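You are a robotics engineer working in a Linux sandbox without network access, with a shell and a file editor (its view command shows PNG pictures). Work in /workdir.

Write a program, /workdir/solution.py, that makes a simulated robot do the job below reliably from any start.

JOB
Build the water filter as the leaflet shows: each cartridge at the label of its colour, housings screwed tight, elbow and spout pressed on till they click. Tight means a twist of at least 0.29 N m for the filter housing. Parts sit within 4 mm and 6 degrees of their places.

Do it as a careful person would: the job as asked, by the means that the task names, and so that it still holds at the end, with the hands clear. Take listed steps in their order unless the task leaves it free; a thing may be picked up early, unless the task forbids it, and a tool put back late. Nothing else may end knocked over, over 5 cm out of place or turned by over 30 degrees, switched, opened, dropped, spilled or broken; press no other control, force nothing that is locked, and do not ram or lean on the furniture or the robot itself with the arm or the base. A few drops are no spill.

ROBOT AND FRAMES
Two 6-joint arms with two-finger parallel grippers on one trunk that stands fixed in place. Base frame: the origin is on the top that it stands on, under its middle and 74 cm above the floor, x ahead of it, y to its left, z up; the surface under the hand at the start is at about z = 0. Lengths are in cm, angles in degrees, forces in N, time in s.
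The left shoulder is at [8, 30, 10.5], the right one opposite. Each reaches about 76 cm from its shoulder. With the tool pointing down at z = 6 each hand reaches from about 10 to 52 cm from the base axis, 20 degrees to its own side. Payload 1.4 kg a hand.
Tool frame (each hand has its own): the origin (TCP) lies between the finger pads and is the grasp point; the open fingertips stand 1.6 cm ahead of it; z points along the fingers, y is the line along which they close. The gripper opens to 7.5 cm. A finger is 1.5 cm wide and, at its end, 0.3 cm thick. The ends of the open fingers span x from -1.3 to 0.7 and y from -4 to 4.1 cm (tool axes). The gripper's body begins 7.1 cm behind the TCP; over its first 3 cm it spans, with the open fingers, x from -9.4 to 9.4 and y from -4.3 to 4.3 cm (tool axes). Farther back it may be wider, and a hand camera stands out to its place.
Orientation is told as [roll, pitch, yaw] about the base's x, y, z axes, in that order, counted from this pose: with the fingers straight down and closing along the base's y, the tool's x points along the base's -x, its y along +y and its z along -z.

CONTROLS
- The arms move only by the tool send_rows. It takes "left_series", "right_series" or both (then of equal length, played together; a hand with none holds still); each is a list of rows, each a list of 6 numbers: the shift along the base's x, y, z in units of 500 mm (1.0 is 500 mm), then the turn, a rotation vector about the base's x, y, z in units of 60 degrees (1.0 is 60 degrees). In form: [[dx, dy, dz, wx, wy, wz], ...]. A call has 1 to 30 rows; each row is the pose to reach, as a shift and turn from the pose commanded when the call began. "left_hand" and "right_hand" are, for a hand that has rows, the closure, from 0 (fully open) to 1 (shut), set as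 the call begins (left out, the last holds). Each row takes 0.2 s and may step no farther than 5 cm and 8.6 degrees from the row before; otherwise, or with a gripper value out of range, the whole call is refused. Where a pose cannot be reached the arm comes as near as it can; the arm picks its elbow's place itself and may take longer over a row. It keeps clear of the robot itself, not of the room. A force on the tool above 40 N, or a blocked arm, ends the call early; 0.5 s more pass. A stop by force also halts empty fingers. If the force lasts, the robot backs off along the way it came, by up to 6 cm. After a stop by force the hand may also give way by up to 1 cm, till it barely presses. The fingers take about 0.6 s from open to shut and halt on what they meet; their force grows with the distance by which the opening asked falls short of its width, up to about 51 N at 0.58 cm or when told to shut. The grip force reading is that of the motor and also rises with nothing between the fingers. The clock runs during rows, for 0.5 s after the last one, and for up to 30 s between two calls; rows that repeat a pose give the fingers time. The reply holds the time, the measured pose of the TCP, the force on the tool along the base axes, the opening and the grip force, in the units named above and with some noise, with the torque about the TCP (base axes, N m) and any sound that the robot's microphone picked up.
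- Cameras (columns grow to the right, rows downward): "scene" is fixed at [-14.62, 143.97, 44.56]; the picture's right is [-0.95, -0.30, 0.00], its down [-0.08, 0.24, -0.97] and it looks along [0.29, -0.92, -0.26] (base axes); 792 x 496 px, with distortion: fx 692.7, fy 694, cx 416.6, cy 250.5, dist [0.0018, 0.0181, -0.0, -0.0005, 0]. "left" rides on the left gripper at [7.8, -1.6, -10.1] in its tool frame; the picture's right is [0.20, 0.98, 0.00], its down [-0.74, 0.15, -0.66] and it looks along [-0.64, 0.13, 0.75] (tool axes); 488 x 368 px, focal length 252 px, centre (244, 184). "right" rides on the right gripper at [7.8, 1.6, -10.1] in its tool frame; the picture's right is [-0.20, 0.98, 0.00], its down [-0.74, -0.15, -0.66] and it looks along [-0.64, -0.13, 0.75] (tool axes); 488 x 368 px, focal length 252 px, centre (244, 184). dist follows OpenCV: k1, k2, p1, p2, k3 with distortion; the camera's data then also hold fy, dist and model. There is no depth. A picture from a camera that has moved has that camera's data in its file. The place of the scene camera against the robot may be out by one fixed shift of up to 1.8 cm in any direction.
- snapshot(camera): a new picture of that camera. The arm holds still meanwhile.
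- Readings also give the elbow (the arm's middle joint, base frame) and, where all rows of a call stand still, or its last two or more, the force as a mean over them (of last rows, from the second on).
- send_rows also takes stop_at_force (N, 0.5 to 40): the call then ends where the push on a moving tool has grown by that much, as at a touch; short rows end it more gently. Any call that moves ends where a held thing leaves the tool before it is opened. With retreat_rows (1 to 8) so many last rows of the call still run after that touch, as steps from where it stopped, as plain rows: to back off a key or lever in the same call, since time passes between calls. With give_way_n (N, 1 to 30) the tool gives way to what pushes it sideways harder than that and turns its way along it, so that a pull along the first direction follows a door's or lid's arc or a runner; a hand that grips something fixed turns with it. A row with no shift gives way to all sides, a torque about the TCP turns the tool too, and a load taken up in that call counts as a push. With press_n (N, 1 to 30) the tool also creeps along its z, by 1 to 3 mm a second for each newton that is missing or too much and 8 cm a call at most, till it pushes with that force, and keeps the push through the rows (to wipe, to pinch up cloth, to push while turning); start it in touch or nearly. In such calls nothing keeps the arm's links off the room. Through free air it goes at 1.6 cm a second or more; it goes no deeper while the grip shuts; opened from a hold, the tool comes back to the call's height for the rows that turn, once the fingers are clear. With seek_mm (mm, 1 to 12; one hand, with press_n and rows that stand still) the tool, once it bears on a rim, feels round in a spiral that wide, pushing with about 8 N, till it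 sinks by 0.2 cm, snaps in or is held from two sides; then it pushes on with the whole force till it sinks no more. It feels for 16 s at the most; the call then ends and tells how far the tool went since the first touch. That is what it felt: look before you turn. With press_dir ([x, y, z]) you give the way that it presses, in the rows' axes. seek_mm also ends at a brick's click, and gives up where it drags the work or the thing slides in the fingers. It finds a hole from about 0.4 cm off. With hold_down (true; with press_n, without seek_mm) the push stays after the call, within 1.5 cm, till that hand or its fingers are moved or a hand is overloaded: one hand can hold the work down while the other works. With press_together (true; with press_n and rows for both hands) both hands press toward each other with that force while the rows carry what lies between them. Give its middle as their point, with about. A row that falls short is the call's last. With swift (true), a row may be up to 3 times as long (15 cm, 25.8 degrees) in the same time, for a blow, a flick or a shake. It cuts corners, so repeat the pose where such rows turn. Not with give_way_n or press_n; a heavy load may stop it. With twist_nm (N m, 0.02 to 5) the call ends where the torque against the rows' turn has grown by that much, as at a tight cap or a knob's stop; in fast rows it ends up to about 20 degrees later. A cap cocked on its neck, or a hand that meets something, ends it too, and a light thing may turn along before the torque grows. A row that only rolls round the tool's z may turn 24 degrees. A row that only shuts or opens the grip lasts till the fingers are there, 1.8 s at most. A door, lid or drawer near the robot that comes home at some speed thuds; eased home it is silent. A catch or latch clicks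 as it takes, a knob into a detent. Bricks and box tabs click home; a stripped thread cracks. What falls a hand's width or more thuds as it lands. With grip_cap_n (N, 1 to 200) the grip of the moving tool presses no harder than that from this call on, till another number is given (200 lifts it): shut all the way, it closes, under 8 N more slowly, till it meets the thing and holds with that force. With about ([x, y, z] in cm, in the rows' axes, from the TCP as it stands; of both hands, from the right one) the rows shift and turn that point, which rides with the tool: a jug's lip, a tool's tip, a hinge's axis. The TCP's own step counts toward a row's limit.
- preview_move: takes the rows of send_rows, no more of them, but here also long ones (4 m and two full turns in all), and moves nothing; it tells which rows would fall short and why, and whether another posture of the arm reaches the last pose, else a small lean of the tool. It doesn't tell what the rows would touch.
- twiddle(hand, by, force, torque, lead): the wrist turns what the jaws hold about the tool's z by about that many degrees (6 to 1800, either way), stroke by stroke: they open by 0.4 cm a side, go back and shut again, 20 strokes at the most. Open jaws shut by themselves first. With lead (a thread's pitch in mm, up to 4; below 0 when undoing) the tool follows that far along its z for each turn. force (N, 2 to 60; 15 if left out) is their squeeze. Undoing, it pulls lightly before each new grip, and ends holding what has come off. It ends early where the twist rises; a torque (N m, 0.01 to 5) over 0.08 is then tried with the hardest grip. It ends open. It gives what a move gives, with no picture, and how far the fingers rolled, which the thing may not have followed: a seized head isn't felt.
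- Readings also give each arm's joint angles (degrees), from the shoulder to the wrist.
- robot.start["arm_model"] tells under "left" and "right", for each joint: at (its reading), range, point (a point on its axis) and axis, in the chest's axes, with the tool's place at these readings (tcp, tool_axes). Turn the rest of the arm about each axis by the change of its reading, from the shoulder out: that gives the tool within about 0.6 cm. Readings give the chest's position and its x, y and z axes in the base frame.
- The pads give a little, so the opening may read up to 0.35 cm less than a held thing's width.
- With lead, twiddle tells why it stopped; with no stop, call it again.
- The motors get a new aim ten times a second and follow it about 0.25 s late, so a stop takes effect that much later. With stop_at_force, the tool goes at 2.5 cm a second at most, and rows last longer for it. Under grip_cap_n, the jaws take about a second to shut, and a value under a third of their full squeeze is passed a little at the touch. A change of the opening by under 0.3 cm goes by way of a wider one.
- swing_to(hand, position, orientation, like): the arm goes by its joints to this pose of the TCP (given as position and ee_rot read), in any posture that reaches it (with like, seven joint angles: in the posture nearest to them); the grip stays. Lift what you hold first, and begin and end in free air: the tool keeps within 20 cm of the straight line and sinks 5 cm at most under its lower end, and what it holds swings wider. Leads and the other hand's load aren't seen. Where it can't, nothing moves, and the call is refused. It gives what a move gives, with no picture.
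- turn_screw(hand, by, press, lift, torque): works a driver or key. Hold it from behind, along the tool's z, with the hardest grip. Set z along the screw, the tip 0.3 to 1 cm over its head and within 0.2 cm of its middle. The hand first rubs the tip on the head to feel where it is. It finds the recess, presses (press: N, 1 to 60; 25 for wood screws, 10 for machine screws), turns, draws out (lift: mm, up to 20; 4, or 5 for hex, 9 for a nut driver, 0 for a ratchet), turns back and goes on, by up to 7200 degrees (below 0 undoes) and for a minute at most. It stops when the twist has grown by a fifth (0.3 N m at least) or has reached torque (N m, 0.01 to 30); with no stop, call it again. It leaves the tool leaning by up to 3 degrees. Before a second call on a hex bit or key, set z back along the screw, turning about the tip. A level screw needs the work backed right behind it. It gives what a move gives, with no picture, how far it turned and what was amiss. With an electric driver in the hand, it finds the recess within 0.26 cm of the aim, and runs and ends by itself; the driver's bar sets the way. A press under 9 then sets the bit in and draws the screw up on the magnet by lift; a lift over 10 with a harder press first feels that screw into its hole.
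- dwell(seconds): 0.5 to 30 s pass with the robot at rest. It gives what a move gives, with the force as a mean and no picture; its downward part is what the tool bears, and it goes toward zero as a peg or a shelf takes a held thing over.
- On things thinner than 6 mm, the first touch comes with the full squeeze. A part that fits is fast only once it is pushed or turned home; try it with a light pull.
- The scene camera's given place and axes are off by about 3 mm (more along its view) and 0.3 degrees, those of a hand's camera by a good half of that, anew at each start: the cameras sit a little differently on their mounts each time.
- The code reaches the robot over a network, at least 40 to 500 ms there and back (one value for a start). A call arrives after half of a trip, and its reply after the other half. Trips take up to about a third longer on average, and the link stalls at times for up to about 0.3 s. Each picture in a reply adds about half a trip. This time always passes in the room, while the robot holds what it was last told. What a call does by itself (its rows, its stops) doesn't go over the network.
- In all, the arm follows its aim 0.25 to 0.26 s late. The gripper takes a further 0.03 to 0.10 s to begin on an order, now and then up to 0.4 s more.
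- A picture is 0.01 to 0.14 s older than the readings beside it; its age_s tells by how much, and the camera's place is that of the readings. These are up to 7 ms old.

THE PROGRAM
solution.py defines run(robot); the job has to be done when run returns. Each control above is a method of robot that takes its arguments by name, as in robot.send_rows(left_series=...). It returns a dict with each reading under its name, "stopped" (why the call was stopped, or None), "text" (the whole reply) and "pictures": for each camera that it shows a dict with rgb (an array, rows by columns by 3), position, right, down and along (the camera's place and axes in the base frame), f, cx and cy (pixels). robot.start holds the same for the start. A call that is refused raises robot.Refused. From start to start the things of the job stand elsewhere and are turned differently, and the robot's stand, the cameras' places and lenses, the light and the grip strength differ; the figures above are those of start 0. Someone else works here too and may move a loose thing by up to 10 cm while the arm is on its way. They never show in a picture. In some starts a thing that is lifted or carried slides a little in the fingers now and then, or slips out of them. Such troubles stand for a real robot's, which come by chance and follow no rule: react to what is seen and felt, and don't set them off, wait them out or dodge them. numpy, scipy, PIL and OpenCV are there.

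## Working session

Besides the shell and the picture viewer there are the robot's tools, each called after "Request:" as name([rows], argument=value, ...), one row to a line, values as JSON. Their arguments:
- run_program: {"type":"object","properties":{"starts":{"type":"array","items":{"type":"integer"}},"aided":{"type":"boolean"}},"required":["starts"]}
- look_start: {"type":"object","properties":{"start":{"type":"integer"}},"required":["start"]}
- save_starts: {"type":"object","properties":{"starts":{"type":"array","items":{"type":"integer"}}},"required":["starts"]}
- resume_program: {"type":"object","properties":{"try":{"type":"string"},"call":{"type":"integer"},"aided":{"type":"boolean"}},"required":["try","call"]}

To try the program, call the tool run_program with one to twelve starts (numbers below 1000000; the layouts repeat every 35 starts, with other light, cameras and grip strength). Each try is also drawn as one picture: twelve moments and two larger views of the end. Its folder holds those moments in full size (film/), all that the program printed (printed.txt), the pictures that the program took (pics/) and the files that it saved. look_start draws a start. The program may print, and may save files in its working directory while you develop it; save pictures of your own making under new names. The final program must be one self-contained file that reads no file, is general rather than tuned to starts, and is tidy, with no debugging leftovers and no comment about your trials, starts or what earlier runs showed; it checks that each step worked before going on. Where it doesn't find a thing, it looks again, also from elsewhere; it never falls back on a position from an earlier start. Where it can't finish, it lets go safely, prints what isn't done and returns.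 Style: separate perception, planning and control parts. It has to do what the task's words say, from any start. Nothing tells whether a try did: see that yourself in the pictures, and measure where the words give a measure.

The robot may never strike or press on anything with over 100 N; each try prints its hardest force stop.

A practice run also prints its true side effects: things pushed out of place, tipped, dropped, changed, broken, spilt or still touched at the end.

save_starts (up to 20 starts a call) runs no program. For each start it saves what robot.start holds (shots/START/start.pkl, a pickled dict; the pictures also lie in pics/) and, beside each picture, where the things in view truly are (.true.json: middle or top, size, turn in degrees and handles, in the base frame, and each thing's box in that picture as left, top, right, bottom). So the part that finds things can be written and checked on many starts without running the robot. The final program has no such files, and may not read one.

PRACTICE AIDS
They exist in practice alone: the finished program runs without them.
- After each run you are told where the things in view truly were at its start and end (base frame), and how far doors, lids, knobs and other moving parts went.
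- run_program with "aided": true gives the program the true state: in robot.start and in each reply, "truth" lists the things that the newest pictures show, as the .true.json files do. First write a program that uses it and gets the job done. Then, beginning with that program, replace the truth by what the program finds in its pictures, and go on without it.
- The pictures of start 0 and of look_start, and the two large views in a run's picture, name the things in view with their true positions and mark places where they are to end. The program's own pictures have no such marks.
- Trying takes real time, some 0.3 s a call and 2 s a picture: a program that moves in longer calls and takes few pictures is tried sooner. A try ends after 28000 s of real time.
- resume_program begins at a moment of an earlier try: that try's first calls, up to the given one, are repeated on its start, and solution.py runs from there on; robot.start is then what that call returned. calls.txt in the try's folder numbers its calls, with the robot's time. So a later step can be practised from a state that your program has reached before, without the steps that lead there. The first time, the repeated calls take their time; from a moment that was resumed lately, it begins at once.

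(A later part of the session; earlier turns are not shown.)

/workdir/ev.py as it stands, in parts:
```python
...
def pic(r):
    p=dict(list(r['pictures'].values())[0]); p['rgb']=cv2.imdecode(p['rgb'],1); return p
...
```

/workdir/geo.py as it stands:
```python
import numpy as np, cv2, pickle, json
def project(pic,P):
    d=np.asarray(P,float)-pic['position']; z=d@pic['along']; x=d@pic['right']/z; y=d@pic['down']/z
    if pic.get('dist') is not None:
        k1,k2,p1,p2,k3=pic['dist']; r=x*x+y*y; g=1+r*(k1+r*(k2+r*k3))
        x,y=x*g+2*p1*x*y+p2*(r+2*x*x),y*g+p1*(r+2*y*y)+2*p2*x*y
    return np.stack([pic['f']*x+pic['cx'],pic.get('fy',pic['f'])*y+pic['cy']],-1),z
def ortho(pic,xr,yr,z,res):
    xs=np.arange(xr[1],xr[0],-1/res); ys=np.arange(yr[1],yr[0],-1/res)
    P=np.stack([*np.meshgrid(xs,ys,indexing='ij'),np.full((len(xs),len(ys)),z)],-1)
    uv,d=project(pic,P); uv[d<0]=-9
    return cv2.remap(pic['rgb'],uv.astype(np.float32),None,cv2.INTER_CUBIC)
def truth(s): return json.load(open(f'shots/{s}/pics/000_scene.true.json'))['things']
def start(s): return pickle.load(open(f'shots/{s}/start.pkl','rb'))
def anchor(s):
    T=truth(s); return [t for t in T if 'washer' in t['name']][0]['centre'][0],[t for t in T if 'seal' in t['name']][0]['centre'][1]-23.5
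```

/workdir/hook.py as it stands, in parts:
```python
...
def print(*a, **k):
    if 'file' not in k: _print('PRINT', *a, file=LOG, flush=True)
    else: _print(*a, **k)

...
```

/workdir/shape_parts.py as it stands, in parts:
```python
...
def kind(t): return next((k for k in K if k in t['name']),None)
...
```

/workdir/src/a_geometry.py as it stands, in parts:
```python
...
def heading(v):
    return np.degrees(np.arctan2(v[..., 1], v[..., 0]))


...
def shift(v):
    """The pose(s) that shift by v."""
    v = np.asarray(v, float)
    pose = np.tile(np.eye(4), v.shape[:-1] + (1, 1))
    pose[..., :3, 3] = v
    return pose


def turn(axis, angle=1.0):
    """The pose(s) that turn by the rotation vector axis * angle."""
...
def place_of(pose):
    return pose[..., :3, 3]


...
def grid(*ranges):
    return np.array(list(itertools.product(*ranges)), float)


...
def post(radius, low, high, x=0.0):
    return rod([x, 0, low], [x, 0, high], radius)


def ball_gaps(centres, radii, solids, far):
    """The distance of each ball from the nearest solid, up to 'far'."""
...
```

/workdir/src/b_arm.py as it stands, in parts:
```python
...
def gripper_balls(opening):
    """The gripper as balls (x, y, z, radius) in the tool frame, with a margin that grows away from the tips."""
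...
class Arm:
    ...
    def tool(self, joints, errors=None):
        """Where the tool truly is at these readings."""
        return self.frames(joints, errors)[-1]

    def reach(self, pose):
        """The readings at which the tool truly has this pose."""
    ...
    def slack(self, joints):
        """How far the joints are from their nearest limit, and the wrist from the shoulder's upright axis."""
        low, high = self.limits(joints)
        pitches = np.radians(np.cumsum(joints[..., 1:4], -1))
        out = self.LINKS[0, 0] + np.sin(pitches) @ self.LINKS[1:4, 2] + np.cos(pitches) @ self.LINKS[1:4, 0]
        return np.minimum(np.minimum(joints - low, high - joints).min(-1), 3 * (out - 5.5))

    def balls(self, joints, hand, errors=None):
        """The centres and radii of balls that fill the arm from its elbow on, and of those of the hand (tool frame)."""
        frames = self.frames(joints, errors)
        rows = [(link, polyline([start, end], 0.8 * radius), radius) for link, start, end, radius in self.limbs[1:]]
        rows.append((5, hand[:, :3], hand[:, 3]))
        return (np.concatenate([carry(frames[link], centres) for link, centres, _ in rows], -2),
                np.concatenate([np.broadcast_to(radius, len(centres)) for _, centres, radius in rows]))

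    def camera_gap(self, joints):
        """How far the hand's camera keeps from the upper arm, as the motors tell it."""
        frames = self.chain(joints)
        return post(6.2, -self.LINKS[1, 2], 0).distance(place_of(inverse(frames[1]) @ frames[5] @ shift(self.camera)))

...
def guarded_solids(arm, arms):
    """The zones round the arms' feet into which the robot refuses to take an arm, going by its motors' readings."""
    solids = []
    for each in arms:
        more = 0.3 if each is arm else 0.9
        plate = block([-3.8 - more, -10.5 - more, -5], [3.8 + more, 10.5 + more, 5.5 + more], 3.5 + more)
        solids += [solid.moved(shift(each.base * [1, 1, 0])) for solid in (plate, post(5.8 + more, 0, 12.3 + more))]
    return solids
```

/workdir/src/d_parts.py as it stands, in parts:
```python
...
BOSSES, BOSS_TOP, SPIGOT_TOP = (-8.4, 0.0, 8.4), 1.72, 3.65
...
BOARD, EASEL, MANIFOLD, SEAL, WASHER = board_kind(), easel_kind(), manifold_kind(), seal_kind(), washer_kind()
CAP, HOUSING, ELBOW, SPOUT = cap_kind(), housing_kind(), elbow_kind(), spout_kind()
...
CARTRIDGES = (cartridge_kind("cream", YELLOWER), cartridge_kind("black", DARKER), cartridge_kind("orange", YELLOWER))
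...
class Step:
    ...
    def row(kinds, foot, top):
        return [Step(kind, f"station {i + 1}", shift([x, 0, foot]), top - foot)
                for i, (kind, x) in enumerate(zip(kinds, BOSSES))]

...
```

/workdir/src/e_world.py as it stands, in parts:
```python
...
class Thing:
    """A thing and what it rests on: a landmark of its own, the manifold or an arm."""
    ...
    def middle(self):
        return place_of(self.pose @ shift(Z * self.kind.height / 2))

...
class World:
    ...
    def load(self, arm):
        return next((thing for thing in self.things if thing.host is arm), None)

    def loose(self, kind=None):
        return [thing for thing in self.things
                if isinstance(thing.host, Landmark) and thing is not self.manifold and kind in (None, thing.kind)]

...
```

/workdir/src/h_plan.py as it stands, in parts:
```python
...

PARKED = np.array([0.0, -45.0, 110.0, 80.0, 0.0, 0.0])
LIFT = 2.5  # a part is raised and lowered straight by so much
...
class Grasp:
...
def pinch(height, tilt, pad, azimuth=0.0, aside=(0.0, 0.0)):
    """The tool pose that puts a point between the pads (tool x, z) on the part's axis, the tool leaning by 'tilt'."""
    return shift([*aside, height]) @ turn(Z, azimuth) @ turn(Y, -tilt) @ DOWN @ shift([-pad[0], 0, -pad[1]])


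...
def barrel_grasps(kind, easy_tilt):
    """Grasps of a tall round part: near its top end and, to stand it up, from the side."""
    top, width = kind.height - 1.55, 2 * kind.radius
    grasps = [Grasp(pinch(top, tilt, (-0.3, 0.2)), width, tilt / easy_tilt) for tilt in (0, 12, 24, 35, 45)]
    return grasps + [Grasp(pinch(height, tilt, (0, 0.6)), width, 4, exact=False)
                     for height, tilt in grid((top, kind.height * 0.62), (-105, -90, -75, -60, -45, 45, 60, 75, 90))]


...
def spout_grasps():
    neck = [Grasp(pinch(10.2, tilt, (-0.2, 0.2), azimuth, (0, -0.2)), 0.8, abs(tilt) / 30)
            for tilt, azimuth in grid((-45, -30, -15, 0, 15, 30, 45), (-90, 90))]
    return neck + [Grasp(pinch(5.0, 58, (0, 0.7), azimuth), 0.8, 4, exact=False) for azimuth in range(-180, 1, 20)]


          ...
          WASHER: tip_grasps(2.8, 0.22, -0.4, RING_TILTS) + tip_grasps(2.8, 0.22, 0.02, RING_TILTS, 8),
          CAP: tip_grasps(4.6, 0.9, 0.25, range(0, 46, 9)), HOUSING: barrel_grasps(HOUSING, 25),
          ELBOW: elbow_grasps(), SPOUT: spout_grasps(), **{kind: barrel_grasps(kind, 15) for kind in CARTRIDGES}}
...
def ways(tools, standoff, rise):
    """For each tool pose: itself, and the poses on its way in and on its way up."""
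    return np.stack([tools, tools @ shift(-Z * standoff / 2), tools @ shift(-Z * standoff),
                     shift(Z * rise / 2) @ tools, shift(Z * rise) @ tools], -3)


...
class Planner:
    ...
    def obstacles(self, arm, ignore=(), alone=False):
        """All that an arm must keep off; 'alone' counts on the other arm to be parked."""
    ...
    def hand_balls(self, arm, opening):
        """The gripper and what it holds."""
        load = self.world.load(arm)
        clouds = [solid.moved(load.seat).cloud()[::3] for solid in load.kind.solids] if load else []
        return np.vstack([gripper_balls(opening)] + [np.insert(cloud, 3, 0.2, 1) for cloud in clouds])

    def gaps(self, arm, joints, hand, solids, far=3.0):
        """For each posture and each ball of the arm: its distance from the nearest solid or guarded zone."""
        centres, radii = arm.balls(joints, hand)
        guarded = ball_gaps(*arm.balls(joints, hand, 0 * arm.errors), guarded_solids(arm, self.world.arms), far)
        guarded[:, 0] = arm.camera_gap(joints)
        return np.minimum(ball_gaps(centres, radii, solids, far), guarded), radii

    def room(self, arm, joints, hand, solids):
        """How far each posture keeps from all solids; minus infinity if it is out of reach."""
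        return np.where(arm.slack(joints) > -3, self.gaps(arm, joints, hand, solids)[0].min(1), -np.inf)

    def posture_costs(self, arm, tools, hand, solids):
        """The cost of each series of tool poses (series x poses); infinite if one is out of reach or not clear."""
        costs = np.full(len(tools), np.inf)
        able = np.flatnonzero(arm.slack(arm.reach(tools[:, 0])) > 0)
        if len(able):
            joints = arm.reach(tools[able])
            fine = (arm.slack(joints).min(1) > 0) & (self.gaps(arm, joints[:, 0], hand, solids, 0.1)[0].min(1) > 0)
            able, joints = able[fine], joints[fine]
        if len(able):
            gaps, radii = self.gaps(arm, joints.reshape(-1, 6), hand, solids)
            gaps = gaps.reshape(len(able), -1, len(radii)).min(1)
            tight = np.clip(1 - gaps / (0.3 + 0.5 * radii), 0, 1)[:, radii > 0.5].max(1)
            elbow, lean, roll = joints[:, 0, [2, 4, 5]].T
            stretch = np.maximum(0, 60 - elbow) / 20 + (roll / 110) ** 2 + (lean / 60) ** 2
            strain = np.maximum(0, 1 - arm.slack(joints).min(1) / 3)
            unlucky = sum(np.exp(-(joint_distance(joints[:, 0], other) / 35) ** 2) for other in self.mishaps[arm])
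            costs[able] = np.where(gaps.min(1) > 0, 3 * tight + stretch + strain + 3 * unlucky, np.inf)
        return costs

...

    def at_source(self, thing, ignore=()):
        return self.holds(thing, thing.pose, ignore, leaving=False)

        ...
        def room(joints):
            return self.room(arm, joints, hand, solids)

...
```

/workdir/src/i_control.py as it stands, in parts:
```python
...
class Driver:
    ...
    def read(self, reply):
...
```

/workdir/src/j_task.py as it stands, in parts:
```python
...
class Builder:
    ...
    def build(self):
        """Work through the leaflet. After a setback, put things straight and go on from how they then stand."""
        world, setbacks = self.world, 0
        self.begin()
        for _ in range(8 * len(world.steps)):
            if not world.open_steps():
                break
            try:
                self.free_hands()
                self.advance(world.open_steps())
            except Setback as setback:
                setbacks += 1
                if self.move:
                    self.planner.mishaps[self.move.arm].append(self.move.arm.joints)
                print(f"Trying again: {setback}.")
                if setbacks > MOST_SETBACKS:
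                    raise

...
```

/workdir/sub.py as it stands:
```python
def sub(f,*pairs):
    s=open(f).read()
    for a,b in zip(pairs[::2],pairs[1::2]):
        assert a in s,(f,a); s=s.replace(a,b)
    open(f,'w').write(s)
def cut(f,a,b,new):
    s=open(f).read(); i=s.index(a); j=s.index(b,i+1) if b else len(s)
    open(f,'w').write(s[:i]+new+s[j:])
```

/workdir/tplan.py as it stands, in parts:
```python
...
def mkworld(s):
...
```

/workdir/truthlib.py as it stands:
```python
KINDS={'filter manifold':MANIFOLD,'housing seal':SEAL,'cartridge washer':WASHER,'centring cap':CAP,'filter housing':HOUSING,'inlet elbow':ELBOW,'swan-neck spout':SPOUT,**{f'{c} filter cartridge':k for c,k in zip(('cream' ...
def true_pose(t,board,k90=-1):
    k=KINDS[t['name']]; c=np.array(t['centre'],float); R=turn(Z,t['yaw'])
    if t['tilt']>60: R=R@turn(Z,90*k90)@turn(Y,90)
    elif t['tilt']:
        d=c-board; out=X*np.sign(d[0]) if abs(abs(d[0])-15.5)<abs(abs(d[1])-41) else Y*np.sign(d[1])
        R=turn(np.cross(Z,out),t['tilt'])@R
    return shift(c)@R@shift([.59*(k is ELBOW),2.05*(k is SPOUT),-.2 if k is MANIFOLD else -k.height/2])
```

```bash
cd /workdir && cat > q2.py <<'EOF'
from tplan import *
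def why(P,arm,th,pose,g,rise):
    T=ways(pose@g.pose,g.standoff,rise); q=arm.reach(T); hand=np.vstack([gripper_balls(g.opening),gripper_balls(g.width)])
    S=P.obstacles(arm,[th],alone=True); c,r=arm.balls(q,hand); G=ball_gaps(c,r,S,3.); Gg=ball_gaps(*arm.balls(q,hand,0*arm.errors),guarded_solids(arm,P.world.arms),3.)
    i=np.unravel_index(G.argmin(),G.shape)
    return f'q{q[0].round()} sl{arm.slack(q).round()} gap{G.min(1).round(1)} r{r[i[1]]:.1f}@{c[i].round()} gd{Gg.min():.1f} cam{arm.camera_gap(q).round(1)}'
if __name__=='__main__':
  for s in (2,5):
    W=mkworld(s); P=Planner(W); th=W.loose(SPOUT)[0]; W.things=[W.manifold,th]+[Thing(HOUSING,W.manifold,shift([x,0,.5])) for x in BOSSES]
    for a in W.arms: a.errors*=0
    pose=W.manifold.pose@W.steps[-1].seat
    for h,t,az in [(10.2,0,90),(10.2,15,90),(10.2,-15,90),(8.7,0,90),(8.7,15,90),(8.7,30,90),(8.7,30,0),(8.7,30,-30),(8.7,30,30)]: print(s,h,t,az,why(P,W.arms[0],th,pose,Grasp(pinch(h,t,(-.2,.2),az),.8,0),3.6))
  W=mkworld(16); P=Planner(W); th=W.loose(CARTRIDGES[2])[0]; W.things=[W.manifold,th]
  for a in W.arms: a.errors*=0
  for t in (-20,0,20):
    for az in range(-60,150,30): print(t,az,why(P,W.arms[0],th,th.pose@turn(Z,az-heading(th.pose[:,0])),Grasp(pinch(7,t,(0,.6)),3.8,0,standoff=3),2))
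EOF
python q2.py | sed 's/\. / /g; s/\.\]/]/g; s/  */ /g'
```

```text
2 10.2 0 90 q[-26 -39 125 94 0 127] sl[-11 -13 -17 -12 -15] gap[0.9 1.5 2.8 1.3 1.8] r0.8@[19 26 17] gd3.0 cam[16.7 18 19 17.6 18.5]
2 10.2 15 90 q[ -9 -29 120 101 -9 145] sl[-29 -30 -32 -29 -29] gap[0.8 1.5 2.7 1.3 1.7] r0.8@[20 27 17] gd3.0 cam[17.1 18.5 19.8 17.8 18.5]
2 10.2 -15 90 q[-53 -45 131 92 15 100] sl[ -6 -11 -17 -9 -12] gap[0.9 1.5 2.7 1.3 1.8] r0.8@[18 26 17] gd3.0 cam[15.3 15.6 15.7 16.1 16.9]
2 8.7 0 90 q[-26 -41 129 91 0 127] sl[-11 -11 -15 -11 -12] gap[0.1 1.2 1.7 1 1.4] r1.2@[19 26 17] gd3.0 cam[15.9 17.2 18.4 16.9 17.8]
2 8.7 15 90 q[ -9 -29 124 97 -9 145] sl[-29 -30 -32 -29 -29] gap[0.2 1.2 1.8 1 1.4] r1.2@[20 27 16] gd3.0 cam[16.4 17.9 19.3 17.2 17.9]
2 8.7 30 90 q[ 0 -17 120 104 -13 156] sl[-40 -42 -43 -40 -40] gap[0.2 1.2 1.9 1 1.3] r1.2@[20 27 17] gd3.0 cam[16.6 18.2 19.5 17.1 17.5]
2 8.7 30 0 q[ -24 -19 121 102 18 -145] sl[-29 -32 -34 -29 -29] gap[0.1 0.2 0.3 1 1.9] r2.3@[25 17 18] gd3.0 cam[16.5 18.1 19.5 17.1 17.6]
2 8.7 30 -30 q[ -31 -26 124 97 26 -121] sl[-11 -17 -22 -15 -19] gap[-0.7 -0.3 -0 0.4 1.5] r1.2@[20 26 16] gd3.0 cam[13.5 15.2 16.7 14.3 14.9]
2 8.7 30 30 q[ -17 -15 119 105 8 -166] sl[-50 -51 -52 -50 -50] gap[-0.7 -0.3 -0 0.4 1.5] r1.2@[19 25 16] gd3.0 cam[18.1 19.6 20.9 18.6 19 ]
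5 10.2 0 90 q[-10 -41 126 95 0 156] sl[-40 -40 -40 -40 -40] gap[0.9 1.5 2.8 1.3 1.8] r0.8@[19 28 17] gd3.0 cam[17.8 19.3 20.6 18.9 19.9]
5 10.2 15 90 q[ -2 -27 120 102 -4 164] sl[-48 -49 -50 -48 -48] gap[0.8 1.5 2.7 1.3 1.7] r0.8@[20 28 17] gd3.0 cam[18.3 19.8 21.1 19.1 19.8]
5 10.2 -15 90 q[-31 -54 132 91 11 136] sl[-20 -14 -16 -20 -20] gap[0.9 1.5 2.7 1.3 1.8] r0.8@[18 28 17] gd3.0 cam[17 18.2 18.9 18.2 19.4]
5 8.7 0 90 q[-10 -42 130 92 0 156] sl[-40 -40 -40 -40 -40] gap[0.1 1.2 1.7 1 1.4] r1.2@[19 28 17] gd3.0 cam[16.9 18.4 19.9 18 19.1]
5 8.7 15 90 q[ -2 -28 124 99 -4 164] sl[-48 -49 -50 -48 -48] gap[0.2 1.2 1.8 1 1.4] r1.2@[20 28 16] gd3.0 cam[17.7 19.3 20.6 18.5 19.2]
5 8.7 30 90 q[ 2 -14 118 106 -6 170] sl[-54 -54 -55 -54 -54] gap[0.2 1.2 1.9 1 1.3] r1.2@[20 28 17] gd3.0 cam[18 19.5 20.8 18.4 18.8]
5 8.7 30 0 q[ -21 -23 123 99 24 -129] sl[-13 -18 -23 -16 -20] gap[0.1 0.2 0.3 1 1.9] r2.3@[23 17 18] gd3.0 cam[14.8 16.4 17.8 15.4 16.1]
5 8.7 30 -30 q[ -25 -32 127 91 30 -100] sl[ -5 -11 -18 -8 -12] gap[-0.7 -0.3 -0 0.4 1.5] r1.2@[20 27 16] gd3.0 cam[11 12.6 14.1 11.8 12.6]
5 8.7 30 30 q[ -14 -17 120 103 15 -152] sl[-36 -38 -39 -36 -36] gap[-0.7 -0.3 -0 0.4 1.5] r1.2@[18 27 16] gd3.0 cam[17.4 19 20.3 17.9 18.4]
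-20 -60 q[-21 -47 147 81 18 36] sl[ 5 1 -2 3 1] gap[-3.8 -3.7 -3.2 -3.7 -3.2] r1.7@[ 9 32 13] gd-3.1 cam[1.9 1.5 1.1 2.1 2.4]
-20 -30 q[ 5 -38 142 77 10 33] sl[9 6 2 7 5] gap[-2.1 -2 -1.5 -2.1 -1.9] r1.7@[11 31 14] gd-2.0 cam[1 1.1 1.3 1.3 1.6]
-20 0 q[ 26 -30 138 76 2 26] sl[10 7 3 8 5] gap[0.3 0.4 0.6 0.3 0.3] r1.7@[13 32 14] gd-0.2 cam[-0.7 -0.2 0.3 -0.4 -0 ]
-20 30 q[ 46 -24 136 76 -6 17] sl[10 6 3 7 5] gap[2 2.2 2.4 2 2 ] r0.2@[13 34 9] gd0.5 cam[-2.3 -1.5 -0.8 -1.9 -1.5]
-20 60 q[ 64 -19 135 77 -12 8] sl[9 6 2 6 4] gap[2 2.2 2.5 1.9 1.9] r0.2@[10 37 8] gd-0.1 cam[-2.4 -1.8 -1.2 -2 -1.6]
-20 90 q[ 82 -17 138 78 -18 -3] sl[8 5 1 6 3] gap[0.6 0.8 1.1 0.6 0.6] r0.2@[10 35 8] gd-0.4 cam[-0.9 -0.7 -0.4 -0.6 -0.3]
-20 120 q[100 -18 142 79 -22 -13] sl[7 4 0 5 2] gap[-1.2 -0.8 -0.4 -1.2 -1.2] r1.6@[ 7 36 11] gd-1.7 cam[1.1 1.1 1.1 1.4 1.6]
0 -60 q[ 29 -62 145 82 -8 88] sl[-4 -5 -6 -4 -4] gap[-3.8 -3.3 -2.8 -3.6 -2.8] r1.6@[ 9 32 12] gd-3.1 cam[7.3 8 8.8 7.7 8.2]
0 -30 q[ 35 -55 144 78 -9 64] sl[3 2 1 3 3] gap[-3.1 -2.9 -2.5 -3.1 -2.4] r1.7@[ 9 32 14] gd-2.7 cam[4.3 5 5.8 4.6 5 ]
0 0 q[ 45 -49 143 75 -11 44] sl[8 7 4 8 7] gap[-2 -1.9 -1.7 -1.6 -1.6] r1.7@[11 32 14] gd-1.4 cam[0.7 1.4 2.2 1 1.3]
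0 30 q[ 57 -45 142 74 -13 26] sl[12 8 5 10 8] gap[-0.7 -0.1 -0 -0 0.3] r2.3@[ 3 30 17] gd-0.1 cam[-3.1 -2.2 -1.2 -2.6 -2.2]
0 60 q[ 69 -42 142 74 -15 8] sl[12 8 5 10 8] gap[0.1 0.4 0.7 0.3 0.8] r1.9@[ 9 37 15] gd-0.2 cam[-3.9 -3.4 -2.8 -3.4 -2.8]
0 90 q[ 81 -40 143 75 -16 -9] sl[11 7 4 9 7] gap[-1.1 -1 -0.9 -1.1 -1 ] r1.9@[ 7 36 14] gd-1.3 cam[-0.4 -0.5 -0.4 -0.1 0.2]
0 120 q[ 93 -41 144 78 -16 -27] sl[8 5 1 6 4] gap[-2.9 -2.7 -2.3 -2.7 -2.6] r1.7@[ 7 34 13] gd-2.5 cam[3.3 3.2 3.1 3.6 3.9]
20 -60 q[ 85 -42 143 95 -27 151] sl[-35 -40 -45 -35 -35] gap[-3.6 -2.9 -2.2 -3.2 -2.8] r1.6@[ 8 32 13] gd-2.8 cam[9 9.3 9.8 8.9 8.9]
20 -30 q[ 90 -46 144 93 -33 124] sl[ -8 -16 -23 -9 -11] gap[-3.7 -3.5 -2.9 -3.4 -3 ] r1.7@[ 7 34 13] gd-2.9 cam[5.9 6.2 6.7 5.6 5.5]
20 0 q[ 92 -52 146 88 -36 92] sl[ -2 -8 -14 -3 -5] gap[-3.5 -3.3 -3.1 -3.2 -2.5] r1.7@[ 9 32 13] gd-2.6 cam[1.7 2.3 3.2 1.6 1.9]
20 30 q[ 90 -59 147 81 -33 54] sl[-1 -2 -9 -1 -1] gap[-2.9 -2.4 -2.2 -2.9 -2.9] r2.3@[ 1 28 13] gd-2.6 cam[-1.4 -0.3 1 -1.4 -1.2]
20 60 q[ 81 -65 147 75 -22 14] sl[-3 -5 -6 -3 -3] gap[-2.7 -2.2 -2 -2.6 -1.6] r2.3@[ 6 25 14] gd-1.7 cam[-5.4 -5.3 -3.5 -5.2 -4.7]
20 90 q[ 70 -65 147 74 -7 -25] sl[-3 -5 -7 -3 -3] gap[-3.3 -3.3 -3 -3 -2.7] r1.7@[ 7 34 13] gd-2.8 cam[1.6 1.5 1.3 1.9 2.2]
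20 120 q[ 62 -61 146 78 3 -60] sl[-2 -3 -4 -2 -2] gap[-3.6 -3.4 -3 -3.6 -2.8] r1.7@[ 8 32 13] gd-3.0 cam[6.8 7.4 8 7.2 7.6]
```

```bash
cd /workdir && python - <<'EOF'
from sub import *
sub('src/b_arm.py','more = 0.3 if each is arm else 0.9','more = 0.1 if each is arm else 0.8','post(6.2, -self','post(5.8, -self')
EOF
cat > q3.py <<'EOF'
from q2 import *
for s in (2,5):
    W=mkworld(s); P=Planner(W); th=W.loose(SPOUT)[0]; ho=W.loose(HOUSING)[0]; W.things=[W.manifold,th]+[Thing(HOUSING,W.manifold,shift([x,0,.5])) for x in BOSSES]
    for a in W.arms: a.errors*=0
    pose=W.manifold.pose@W.steps[-1].seat
    for h,t,az in [(10.2,0,-90),(10.2,15,-90),(8.7,-15,-90),(8.7,0,-90),(8.7,15,-90),(8.7,30,-90)]: print(s,h,t,az,why(P,W.arms[0],th,pose,Grasp(pinch(h,t,(-.2,.2),az),.8,0),3.6))
    for h,t,az in [(10.2,45,-90),(10.2,45,-60),(10.2,60,-60),(10.2,45,-40),(8.7,60,-70),(8.7,75,-70)]: print(s,'R',h,t,az,why(P,W.arms[1],th,pose,Grasp(pinch(h,t,(0,.8),az),.8,0),3.6))
W.things.pop(); pose=W.manifold.pose@W.steps[-3].seat
for arm,t,az in [(0,30,0),(0,36,0),(0,42,0),(0,42,30),(0,42,-30),(1,56,0),(1,56,-15),(1,50,0)]:
    a=W.arms[arm]; p=pose@turn(Z,heading(place_of(pose)-a.base)-heading(pose[:,0])+az); print('ho',arm,t,az,why(P,a,ho,p,Grasp(pinch(9.85,t,(-.3,.2)),5.7,0),13.3))
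EOF
python q3.py | sed 's/\. / /g; s/\.\]/]/g; s/  */ /g'
```

```text
2 10.2 0 -90 q[ -1 -25 119 86 0 -28] sl[ 0 -5 -10 -4 -7] gap[0.9 1.5 2.8 1.3 1.8] r0.8@[18 26 17] gd3.0 cam[6.1 6.7 7.1 6.6 6.9]
2 10.2 15 -90 q[-11 -37 124 81 9 -37] sl[ 5 -1 -6 1 -2] gap[0.8 1.5 2.7 1.3 1.7] r0.8@[18 26 17] gd3.0 cam[6.5 7.5 8.5 7.2 7.8]
2 8.7 -15 -90 q[ 5 -13 119 88 -6 -21] sl[ -2 -7 -12 -6 -10] gap[0.2 1.2 1.8 1 1.4] r1.2@[20 26 16] gd3.0 cam[5.2 5.6 5.9 5.5 5.8]
2 8.7 0 -90 q[ -1 -25 123 83 0 -28] sl[ 3 -2 -7 -0 -4] gap[0.1 1.2 1.7 1 1.4] r1.2@[19 26 17] gd3.0 cam[5.7 6.4 6.9 6.2 6.6]
2 8.7 15 -90 q[-11 -37 127 78 9 -37] sl[ 8 2 -3 4 1] gap[0.2 1.2 1.8 1 1.4] r1.2@[18 26 16] gd3.0 cam[6 7 8 6.6 7.3]
2 8.7 30 -90 q[-29 -47 132 77 25 -52] sl[ 9 1 -7 6 3] gap[0.2 1.2 1.9 1 1.3] r1.2@[18 26 17] gd3.0 cam[5.5 7 8.6 6.4 7.3]
2 R 10.2 45 -90 q[ 86 62 14 77 -37 50] sl[-13 -13 -13 -13 -13] gap[-2.4 -2 -1.6 -3 -2.9] r1.9@[17 25 26] gd1.8 cam[22.3 21.7 21 21.8 21.3]
2 R 10.2 45 -60 q[ 82 47 41 50 -17 18] sl[ 14 18 20 3 -13] gap[-4.5 -3.6 -2.9 -5.1 -4.7] r1.9@[19 27 28] gd3.0 cam[23 22.6 22.2 21.3 19.4]
2 R 10.2 60 -60 q[ 84 32 76 15 -23 14] sl[49 54 56 46 41] gap[-2.5 -1.3 0.2 -2.5 -3.4] r1.9@[15 26 29] gd3.0 cam[31 30.8 30.3 30.1 29.2]
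2 R 10.2 45 -40 q[79 43 49 43 -1 1] sl[22 26 29 14 3] gap[-4.9 -3.7 -2.4 -5.4 -5.1] r1.9@[19 27 28] gd3.0 cam[22.7 22.4 21.9 21.3 19.6]
2 R 8.7 60 -70 q[ 86 36 73 18 -33 22] sl[46 49 50 42 38] gap[-1.6 -0.8 0.8 -2.6 -2.7] r1.9@[17 25 28] gd1.8 cam[31.4 31.3 31.1 30.6 29.7]
2 R 8.7 75 -70 q[ 88 31 93 -15 -40 13] sl[46 44 42 46 46] gap[-0.1 0.8 1.6 0.1 -0.6] r1.9@[15 23 27] gd-1.0 cam[35.8 35.4 34.8 35.4 34.9]
5 10.2 0 -90 q[ 2 -23 118 85 0 -12] sl[ 1 -4 -10 -3 -7] gap[0.9 1.5 2.8 1.3 1.8] r0.8@[19 28 17] gd3.0 cam[3.4 4 4.4 3.9 4.2]
5 10.2 15 -90 q[ -3 -37 124 79 4 -16] sl[ 7 2 -4 4 0] gap[0.8 1.5 2.7 1.3 1.7] r0.8@[18 28 17] gd3.0 cam[3.2 4.1 4.8 3.9 4.5]
5 8.7 -15 -90 q[ 4 -10 117 88 -3 -9] sl[ -2 -7 -13 -6 -10] gap[0.2 1.2 1.8 1 1.4] r1.2@[20 28 16] gd3.0 cam[3.1 3.6 3.9 3.4 3.6]
5 8.7 0 -90 q[ 2 -24 122 82 0 -12] sl[ 4 -1 -7 0 -4] gap[0.1 1.2 1.7 1 1.4] r1.2@[19 28 17] gd3.0 cam[3 3.7 4.2 3.5 3.9]
5 8.7 15 -90 q[ -3 -38 128 76 4 -16] sl[10 5 -1 7 3] gap[0.2 1.2 1.8 1 1.4] r1.2@[18 27 16] gd3.0 cam[2.6 3.5 4.3 3.3 4 ]
5 8.7 30 -90 q[-12 -52 134 71 13 -23] sl[7 4 1 7 7] gap[0.2 1.2 1.9 1 1.3] r1.2@[18 27 17] gd3.0 cam[1.9 3.2 4.6 2.8 3.7]
5 R 10.2 45 -90 q[ 87 64 14 86 -42 66] sl[-13 -13 -13 -13 -13] gap[-2.6 -2.5 -1.3 -1.9 -2.1] r4.2@[ 9 26 28] gd0.6 cam[23 22.4 21.8 22.5 22 ]
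5 R 10.2 45 -60 q[ 84 62 14 67 -27 30] sl[-13 -13 -13 -13 -13] gap[-4.2 -4.1 -3.1 -4.4 -4.4] r1.9@[19 26 27] gd2.6 cam[21.6 20.9 20.2 21.1 20.6]
5 R 10.2 60 -60 q[ 86 42 59 27 -36 25] sl[32 36 39 27 21] gap[-2.9 -2.1 -1.3 -3.7 -4.2] r1.9@[17 27 29] gd0.4 cam[30 29.9 29.7 29 27.9]
5 R 10.2 45 -40 q[ 81 53 30 53 -12 12] sl[ 3 10 15 -13 -13] gap[-5.1 -5.2 -3.6 -5.8 -5.7] r1.9@[19 29 28] gd3.0 cam[21.7 21.6 21.3 19.7 19.2]
5 R 8.7 60 -70 q[ 88 49 48 37 -45 35] sl[21 24 26 15 6] gap[-3 -1.6 -0.3 -3 -3.5] r1.9@[16 27 28] gd-1.8 cam[29.6 29.4 29.1 28.6 27.2]
5 R 8.7 75 -70 q[ 91 41 75 -0 -54 21] sl[32 30 28 32 32] gap[-1.5 -1.2 -0.9 -1.2 -1.5] r4.2@[ 5 23 27] gd-2.2 cam[35 35 35 34.4 33.8]
ho 0 30 0 q[-24 -46 129 67 -0 0] sl[15 11 7 7 -5] gap[1.9 3 3 3 3 ] r0.4@[19 20 16] gd3.0 cam[1.4 2.2 2.9 4.7 5.9]
ho 0 36 0 q[-24 -52 132 64 -0 0] sl[ 9 5 1 9 -0] gap[1.5 3 3 3 3 ] r2.3@[ 7 28 19] gd3.0 cam[0.7 1.5 2.3 4.6 6.5]
ho 0 42 0 q[-24 -58 136 61 -0 0] sl[ 4 -1 -6 4 4] gap[0 1.9 3 3 3 ] r2.3@[ 7 28 17] gd2.6 cam[-0.1 0.7 1.6 4.3 6.9]
ho 0 42 30 q[-51 -49 132 71 34 -49] sl[11 5 -7 4 -8] gap[1.2 1.9 3 3 3 ] r0.4@[21 20 16] gd3.0 cam[ 4.6 5.9 7.4 8.4 10.7]
ho 0 42 -30 q[ 3 -49 132 71 -34 49] sl[11 5 -7 4 -8] gap[0.1 2 3 3 3 ] r2.3@[10 34 17] gd2.6 cam[2 3.4 4.9 5.8 7.9]
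ho 1 56 0 q[76 24 86 14 0 -0] sl[59 63 66 44 18] gap[-0.4 0.6 0.7 -0.9 -1.9] r0.2@[16 26 28] gd3.0 cam[29 28.1 27 26.1 21.2]
ho 1 56 -15 q[ 79 25 84 16 -16 11] sl[57 60 62 41 13] gap[-1.4 0.2 0.4 -1.8 -2.6] r0.3@[17 26 28] gd3.0 cam[29.6 28.9 28 26.5 21.4]
ho 1 50 0 q[76 28 76 26 -0 -0] sl[ 49 52 55 30 -13] gap[-1.6 0.3 1.2 -1.8 -1.4] r1.7@[15 24 31] gd3.0 cam[26.8 26.1 25.3 22.7 16.3]
```

```bash
cd /workdir && python - <<'EOF'
from sub import *
sub('src/h_plan.py','PARKED = np.array([0.0, -45.0, 110.0, 80.0, 0.0, 0.0])','PARKED = np.array([0.0, -45.0, 100.0, 5.0, 0.0, 0.0])',
'''    grasps = [Grasp(pinch(top, tilt, (-0.3, 0.2)), width, tilt / easy_tilt) for tilt in (0, 12, 24, 35, 45)]
    return grasps + [Grasp(pinch(height, tilt, (0, 0.6)), width, 4, exact=False)
                     for height, tilt in grid((top, kind.height * 0.62), (-105, -90, -75, -60, -45, 45, 60, 75, 90))]
''','''    grasps = [Grasp(pinch(top, tilt, (-0.3, 0.2)), width, tilt / easy_tilt + 3 * (tilt > 45))
              for tilt in (0, 12, 24, 35, 45, 57)]
    grasps += [Grasp(pinch(top + 0.4, tilt, (0, 0.6)), width, 4, standoff=3.5) for tilt in (-10, -20, -30, -40)]
    return grasps + [Grasp(pinch(height, way * tilt, (0, 0.6)), width, 4, exact=False)
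                     for height, way, tilt in grid((top, kind.height * 0.62), (-1, 1), range(45, 121, 15))]
''',
'''    return neck + [Grasp(pinch(5.0, 58, (0, 0.7), azimuth), 0.8, 4, exact=False) for azimuth in range(-180, 1, 20)]
''','''    return neck + [Grasp(pinch(height, 58, (0, 0.7), azimuth), 0.8, 4, exact=height > 6)
                   for height, azimuth in grid((5.0, 8.7), range(-180, 1, 20))]
''',
'range(0, 46, 9)), HOUSING','range(-18, 46, 9)), HOUSING')
EOF
./tp 2 37 72 107 5 40 75 110 4 39 74 16 51 86 121 156 0 35 70 14 49 84 30 65
```

```text
0 7s Cb:l-40/10 ca:r18/3>16,6 el:l-0/4>16,2
2 5s el:l-0/1>16,-2 SP!!dst[41. -2.]y82
4 8s ho:r120/5>29,-13L el:l15/1>34,44
5 5s Cb:l-40/9 ho:r12/1>36,-20 el:l15/1>30,-12 SP!!dst[40.  1.]y-162
14 7s sp:r58/5>34,-22
16 5s 
30 9s NOROUTEho el:l-0/1>14,6
35 7s wa:l40/13 Cb:l-40/9 el:l-0/1>16,2
37 5s Cc:l-40/9 el:l15/1>30,-12 SP!!dst[48.  2.]y-18
39 7s ho:r120/6>29,-13L sp:r15/1>18,-8
40 5s Cb:l-40/9 el:l30/2>32,-16 SP!!dst[36. -4.]y152
49 5s wa:l40/12
51 6s CO!!src[13. 36.]y-83
65 7s wa:l-0/11 NOROUTEho el:l-0/1>16,-4
70 9s Cb:l-40/9 sp:l58/5>32,44 sp:l15/1>16,2
72 6s Cc:l-40/9 el:l-0/1>16,-2 sp:l45/4>30,-12
74 7s ho:r120/6>27,-7L
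75 5s Cb:l-40/9 el:l15/2>30,-12 SP!!dst[40. -4.]y91
84 6s sp:l45/3>16,-2
86 5s Co:l-10/9
107 5s el:l15/1>16,-2 SP!!dst[48. -3.]y-152
110 5s Cb:l-40/9 el:l15/2>30,-12 SP!!dst[39. -0.]y135
121 7s CO!!src[13. 36.]y-83 sp:r15/1>36,-32
156 5s 
```

```bash
cd /workdir && python - <<'EOF'
from sub import *
sub('src/h_plan.py','''    grasps += [Grasp(pinch(top + 0.4, tilt, (0, 0.6)), width, 4, standoff=3.5) for tilt in (-10, -20, -30, -40)]
''','''    grasps += [Grasp(pinch(top + 0.4, tilt, (0, 0.6)), width, 6, exact=False, standoff=3.2)
               for tilt in (-10, -20, -30, -40)]
''')
EOF
cat > q3.py <<'EOF'
from q2 import *
def best(P,th,pose,gen,rise,n=4000,show=3):
    rng=np.random.default_rng(0); G=[gen(rng) for _ in range(n)]
    for arm in P.world.arms:
        T=np.array([ways(pose@g.pose,g.standoff,rise) for _,g in G]); q=arm.reach(T); sl=arm.slack(q).min(1); ok=np.flatnonzero(sl>-3)
        if not len(ok): continue
        g0=G[0][1]; hand=np.vstack([gripper_balls(g0.opening),gripper_balls(g0.width)])
        gp=P.gaps(arm,q[ok].reshape(-1,6),hand,P.obstacles(arm,[th],alone=True))[0].min(1).reshape(-1,5).min(1); m=np.minimum(gp,sl[ok]/4)
        for i in np.argsort(-m)[:show]: print(' ',arm.side[0],(m>0).sum(),np.round(G[ok[i]][0],1),why(P,arm,th,pose,G[ok[i]][1],rise))
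def gs(r):
    p=(r.uniform(7,10.2),r.uniform(-30,90),r.uniform(-180,0)); return p,Grasp(pinch(p[0],p[1],(0,.7),p[2]),.8,0,standoff=3.5)
def gc(r):
    p=(r.uniform(-50,40),r.uniform(0,360),r.uniform(-1,1)*SL); return p,Grasp(shift(Z*6.85)@turn(Z,p[1])@turn(X,p[2])@pinch(0,p[0],(0,.6)),3.8,0,standoff=3.2)
if __name__=='__main__':
  for s in (2,5,40):
    W=mkworld(s); P=Planner(W); th=W.loose(SPOUT)[0]; W.things=[W.manifold,th]+[Thing(HOUSING,W.manifold,shift([x,0,.5])) for x in BOSSES]
    print(s); best(P,th,W.manifold.pose@W.steps[-1].seat,gs,2.8)
  for s in (51,121):
    W=mkworld(s); P=Planner(W); th=W.loose(CARTRIDGES[2])[0]; W.things=[W.manifold,th]
    for SL in (0,20): print(s,SL); best(P,th,th.pose@turn(Z,-heading(th.pose[:,0])),gc,1.5,show=2)
EOF
python q3.py | sed 's/\. / /g; s/\.\]/]/g; s/  */ /g'
```

```text
2
 l 168 [ 10 27 -116.2] q[-18 -48 128 74 8 -16] sl[10 7 3 9 7] gap[0.9 1.6 2.4 1.2 1.5] r0.6@[19 26 17] gd3.0 cam[2.3 3.1 3.9 3 3.7]
 l 168 [ 7.6 27.6 -156.4] q[ 0 -48 134 73 -18 37] sl[11 9 4 11 8] gap[0.8 2 3 1.2 1.4] r0.8@[18 26 16] gd3.0 cam[0.9 1.9 2.9 1.6 2.3]
 l 168 [ 9.6 28.5 -114.5] q[-20 -50 130 73 10 -20] sl[8 6 4 8 8] gap[0.8 1.5 2.3 1.1 1.4] r0.6@[19 26 16] gd3.0 cam[2.3 3.2 4.1 3 3.7]
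 r 3 [ 10 56.6 -72.4] q[ 85 44 53 34 -34 27] sl[26 29 32 22 16] gap[0.2 0.9 1.3 0.8 1.5] r1.2@[17 24 17] gd0.8 cam[28.8 28.7 28.5 27.9 27 ]
 r 3 [ 9.8 57.2 -72.2] q[ 85 43 56 32 -34 26] sl[29 31 34 24 19] gap[0.1 0.9 1.2 0.7 1.4] r1.2@[17 24 16] gd0.7 cam[29.2 29.1 29 28.4 27.5]
 r 3 [ 9.6 52.9 -72 ] q[ 84 47 45 42 -32 28] sl[18 21 24 12 4] gap[0 0.8 1.2 0.6 1.3] r1.2@[17 24 16] gd1.0 cam[27.1 27 26.8 26.1 25 ]
5
 l 38 [ 8.9 24.1 -100.4] q[ -6 -48 130 76 5 -8] sl[9 6 2 8 5] gap[0.6 1.2 1.7 1.1 1.3] r0.8@[19 28 16] gd3.0 cam[0.5 1.2 1.9 1.2 1.9]
 l 38 [ 9.1 24.4 -101 ] q[ -6 -48 130 76 5 -8] sl[9 6 2 7 5] gap[0.7 1.2 1.8 1.1 1.4] r0.8@[19 28 17] gd3.0 cam[0.4 1.2 1.9 1.2 1.9]
 l 38 [ 8.6 21.8 -96.2] q[ -6 -46 130 77 7 -13] sl[9 5 1 7 4] gap[0.5 1.2 1.5 1 1.3] r0.8@[19 28 16] gd3.0 cam[1 1.8 2.5 1.7 2.4]
 r 0 [ 10.1 60.7 -62.6] q[ 86 46 56 30 -39 24] sl[29 32 35 25 21] gap[-0.3 0.3 0.7 0.5 0.8] r1.2@[17 26 16] gd0.4 cam[29.4 29.3 29.2 28.6 27.8]
 r 0 [ 9.7 47.9 -16.5] q[76 49 45 43 7 -9] sl[18 22 25 11 3] gap[-0.3 -0.4 -0.3 0.6 1.5] r0.6@[20 27 16] gd3.0 cam[22.8 22.8 22.6 21.8 20.5]
 r 0 [ 9.9 60.4 -63 ] q[ 86 47 55 31 -40 25] sl[28 31 34 24 20] gap[-0.4 0.3 0.7 0.4 0.7] r1.2@[17 26 16] gd0.3 cam[29.3 29.3 29.2 28.5 27.7]
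40
 l 84 [ 8.9 24.1 -100.4] q[-10 -45 129 76 5 -11] sl[10 6 2 8 6] gap[0.6 1.2 1.7 1.1 1.3] r0.8@[19 28 16] gd3.0 cam[1.4 2.1 2.7 2.1 2.7]
 l 84 [ 9.1 24.4 -101 ] q[-10 -45 129 76 5 -11] sl[10 6 2 8 5] gap[0.7 1.2 1.8 1.1 1.4] r0.8@[19 28 17] gd3.0 cam[1.3 2 2.7 2 2.7]
 l 84 [ 8.8 28.9 -91.8] q[-16 -49 131 75 13 -25] sl[9 7 2 9 6] gap[0.6 1.2 1.6 1.1 1.4] r0.8@[18 28 16] gd3.0 cam[2.5 3.4 4.3 3.2 3.9]
 r 0 [ 10.1 60.7 -62.6] q[ 89 44 55 30 -40 26] sl[28 31 34 24 20] gap[-0.3 0.3 0.7 0.5 0.8] r1.2@[17 26 16] gd-0.2 cam[29.7 29.7 29.6 29 28.1]
 r 0 [ 9.7 47.9 -16.5] q[79 46 45 41 6 -7] sl[18 22 26 12 4] gap[-0.3 -0.4 -0.3 0.6 1.5] r0.6@[20 27 16] gd2.2 cam[23.2 23.1 22.9 22.1 20.9]
 r 0 [ 9.9 60.4 -63 ] q[ 89 44 55 31 -40 26] sl[28 31 33 24 19] gap[-0.4 0.3 0.7 0.4 0.7] r1.2@[17 26 16] gd-0.3 cam[29.7 29.6 29.5 28.9 28 ]
51 0
 l 0 [-26.4 87 0 ] q[ 78 -14 138 81 -21 -2] sl[ 5 1 -2 3 1] gap[0.8 1.1 1.5 0.7 0.7] r0.2@[10 35 7] gd-0.5 cam[-0.4 -0.2 0.1 -0.2 0 ]
 l 0 [-22.4 83.3 0 ] q[ 75 -18 139 80 -20 -2] sl[ 6 2 -1 4 2] gap[1 1.2 1.5 0.9 0.8] r0.2@[10 35 7] gd-0.6 cam[-0.6 -0.4 -0.1 -0.3 -0.1]
51 20
 l 1 [-17.5 49.6 17.1] q[ 38 -26 137 79 0 -15] sl[7 4 0 6 4] gap[2.1 2.4 2.6 2.2 2.2] r2.3@[10 29 19] gd0.0 cam[0.4 1.1 1.7 0.7 0.9]
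 l 1 [-13.1 57.9 11.9] q[ 47 -30 138 78 -5 -12] sl[8 5 1 6 5] gap[2 2.1 2.3 2 2 ] r1.9@[10 39 15] gd-0.2 cam[0.1 0.6 1.1 0.3 0.6]
 r 0 [-41.2 314.1 18.4] q[ 77 58 49 35 11 118] sl[-2 -1 -1 -2 -2] gap[-2.1 -1.8 -1.5 -2.1 -2.1] r1.6@[11 30 11] gd-2.5 cam[36.2 35.9 35.6 36.2 36.2]
121 0
 l 0 [-30.2 358.1 0 ] q[ 23 -20 139 76 10 23] sl[10 6 2 8 6] gap[0.7 1 1.3 0.6 0.6] r0.2@[12 33 7] gd-0.2 cam[-0.2 0.2 0.7 0 0.2]
 l 0 [-32.7 354.6 0 ] q[ 20 -18 139 77 12 23] sl[9 6 2 7 5] gap[0.6 0.9 1.2 0.5 0.5] r0.2@[11 33 7] gd-0.2 cam[-0.2 0.2 0.7 0 0.2]
121 20
 l 0 [-24.9 68.9 19.3] q[ 57 -11 135 78 3 -15] sl[8 5 1 6 4] gap[1.3 1.8 2.4 1.3 1.3] r0.2@[ 9 36 8] gd-0.0 cam[0.4 1 1.6 0.6 0.8]
 l 0 [-40 348.2 -4.2] q[ 15 -11 137 78 14 24] sl[8 4 1 6 4] gap[0.3 0.7 1.2 0.2 0.2] r0.2@[11 33 7] gd-0.1 cam[0.6 0.9 1.3 0.7 0.9]
 r 0 [-41.2 314.1 18.4] q[ 78 57 48 39 13 115] sl[1 2 2 1 1] gap[-2.1 -1.8 -1.5 -2.1 -2.1] r1.6@[11 30 9] gd-3.4 cam[35.3 35 34.7 35.3 35.4]
 r 0 [-38.2 313.1 16.9] q[ 79 58 44 44 10 117] sl[-1 -0 -0 -1 -1] gap[-2.5 -2.3 -2 -2.5 -2.5] r1.6@[11 30 10] gd-3.7 cam[35.9 35.6 35.3 35.9 35.9]
```

```bash
cd /workdir && python - <<'EOF'
from sub import *
sub('src/h_plan.py','pinch(top + 0.4, tilt, (0, 0.6)), width, 6','pinch(top + 0.6, tilt, (0.65, 0.7)), width, 6',
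'''    return neck + [Grasp(pinch(height, 58, (0, 0.7), azimuth), 0.8, 4, exact=height > 6)
                   for height, azimuth in grid((5.0, 8.7), range(-180, 1, 20))]
''','''    riser = [Grasp(pinch(height, tilt, (0, 0.6), azimuth), 0.8, 4, standoff=3.5)
             for height, tilt in ((9.2, 25), (9.9, 56)) for azimuth in range(-150, -29, 20)]
    low = [Grasp(pinch(5.0, 58, (0, 0.7), azimuth), 0.8, 4, exact=False) for azimuth in range(-180, 1, 20)]
    return neck + riser + low
''')
EOF
./tp 2 37 72 107 5 40 75 110 16 51 86 121 156 191 226 261 30 65 100 135; cat > q.py <<'EOF'
from q2 import *
W=mkworld(30); P=Planner(W)
print([(nm(t.kind),t.middle.round()) for t in W.things if t.kind in (HOUSING,MANIFOLD)],place_of(W.board.pose))
_r=P.route
def route(self,a,goal,op):
    try: return Planner._route(self,a,goal,op)
    except Setback:
        S=self.obstacles(a); h=self.hand_balls(a,op); print(a.side,a.joints.round(),goal.round(),self.room(a,np.array([a.joints,goal]),h,S),bool(self.world.load(a)),place_of(a.pose),place_of(a.tool(goal))); raise
Planner._route=Planner.route; Planner.route=route; sim(30); sim(65)
EOF
python q.py
```

```text
2 7s Cc:l-60/6>14,58 el:l-0/1>16,-2
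5 9s Cb:l-60/6>32,44 ho:r12/1>36,-20 el:l15/1>30,-12 sp:r-30/4>30,-12
16 5s Co:l-20/9>26,52
30 8s NOROUTEho el:l-0/1>14,6
37 8s Cc:l-60/6>32,44 el:l15/1>30,-12 sp:r30/3>16,-4
40 8s Cb:l-60/6>32,44 el:l30/2>32,-16 sp:r15/2>30,-12
51 5s CO!!src[13. 36.]y-83
65 7s wa:l-0/11 NOROUTEho el:l-0/1>16,-4
72 7s Cc:l-60/6>32,44 el:l-0/1>16,-2 SP!!dst[45. -2.]y-68
75 7s Cb:l-60/6>14,60 el:l15/2>30,-12
86 5s Co:l-20/10>26,52
100 8s NOROUTEho sp:l30/2>16,-4
107 9s Cc:l-60/6>32,44 el:l15/1>16,-2 sp:l45/2>16,-4 sp:r-0/1>30,-12
110 7s Cb:l-60/6>32,46 el:l15/2>30,-12
121 6s CO!!src[13. 36.]y-83 sp:r25/5>36,-32
135 10s NOROUTEho el:l-0/1>14,6 sp:r30/2>16,-4
156 5s Co:l-20/10>32,44
191 7s CO!!src[13. 36.]y-83 el:l15/2>36,34 sp:r15/4>36,-32
226 6s Co:l-10/10>26,52 el:l-0/1>32,44
261 6s Co:l-20/10>26,52 sp:r15/2>24,-22
[('ma', array([30., 17.,  6.])), ('ho', array([ 14., -15.,   3.])), ('ho', array([ 39., -19.,   6.])), ('ho', array([44., -9.,  6.]))] [35.5 16.   0. ]
right [  0. -45. 100.   5.   0.   0.] [130.  12. 118.  86. -25. -30.] [3.   1.66] False [ 28.88 -30.06  55.5 ] [  3.26 -13.11   9.15]
30 8s NOROUTEho el:l-0/1>14,6
right [  0. -45. 100.   5.   0.   0.] [133.  14. 115.  85. -26. -31.] [3.   2.17] False [ 29.84 -30.33  53.37] [  1.7  -12.73  10.32]
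65 8s wa:l-0/11 NOROUTEho el:l-0/1>16,-4
```

```bash
cd /workdir && python - <<'EOF'
from sub import *
sub('src/j_task.py','''                if self.move:
                    self.planner.mishaps[self.move.arm].append(self.move.arm.joints)
''','''                if self.move:
                    self.planner.shun(self.move)
''')
sub('src/h_plan.py','''    def at_source(self''','''    def shun(self, move):
        """From now on prefer other grasps to that of a move that went wrong."""
        pose = move.target if move.thing.host is move.arm else move.source
        self.mishaps[move.arm].append(move.arm.reach(pose @ move.grasp.pose))

    def at_source(self''',
'elbow, lean, roll = joints[:, 0, [2, 4, 5]].T','yaw, _, elbow, _, lean, roll = joints[:, 0].T',
'+ (lean / 60) ** 2','+ (lean / 60) ** 2 + (yaw / 100) ** 6')
EOF
python build.py truthlib.py hook.py; cat ev.py | head -30; cat > q.py <<'EOF'
exec(open("ev.py").read().split("\nif __name__")[0])
ims=[]
for d,cs in (('016_start21',(661,663,665,667,669)),('016_start8',(659,662,664,666,668)),('016_start13',(578,580,582,584,587))):
    R=load('runs/'+d); row=[]
    for c in cs:
        while R[c][0]!='snapshot': c-=1
        im=pic(R[c][2])['rgb'][::-1,::-1]; row.append(cv2.resize(im[140:250,200:290],None,fx=3,fy=3,interpolation=cv2.INTER_CUBIC))
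    ims.append(np.hstack(row))
cv2.imwrite('v/a.png',np.vstack(ims)[...,::-1])
EOF
python q.py
```

```text
"""offline check of held-part vs reference accuracy"""
exec(open('st.py').read().split("if __name__")[0])
import re,copy
from dev import setread
refit=_refit
def pic(r):
    p=dict(list(r['pictures'].values())[0]); p['rgb']=cv2.imdecode(p['rgb'],1); return p
def reading(R,c): return next(R[i][2] for i in range(c,-1,-1) if 'left_position' in R[i][2])
def episodes(d):
    ep=None
    for l in open(f'runs/{d}/log.txt'):
        m=re.match(r'#(\d+)',l)
        if m: c=int(m[1])
        if l.startswith('MOVE'):
            ep=dict(kind=re.split(' left| right',l)[0][5:],n0=c,pics=[],held=False,tilt=re.search(r'tilt (\S+)',l)[1],place=l.split('] ')[-1].strip(),side='left' if ' left' in l else 'right')
        elif ep and "hand': 1.0" in l: ep['held']=True
        elif ep and ep['held'] and ' snap ' in l: ep['pics'].append(c)
        elif ep and 'rel before' in l: yield ep; ep=None
def unmasked(view):
    v=copy.copy(view); a=view.arm; P=a.gripper()
    keep=P[:2]+((P[2:5] if a.side=='left' else P[5:]) if a.opening<3.4 else [])
    v.blocked=view.cover(keep,2); return v
if __name__=='__main__':
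  rng=np.random.default_rng(0); out={}
  for d in [['014_start3','012_start3','012_start9'],['014_start9','014_start19']][int(sys.argv[1])]:
    R=load('runs/'+d)
    for ep in episodes(d):
        if ep['kind'] in('elbow','spout'): continue
        B=state(d,ep['n0']); W=B.world; k=next(k for k in KIND_LIST if k.name==ep['kind']); a=next(a for a in W.arms if a.side==ep['side'])
        step=next(s for s in W.steps if s.kind is k and s.place==ep['place']); ths=None; res=[]
```

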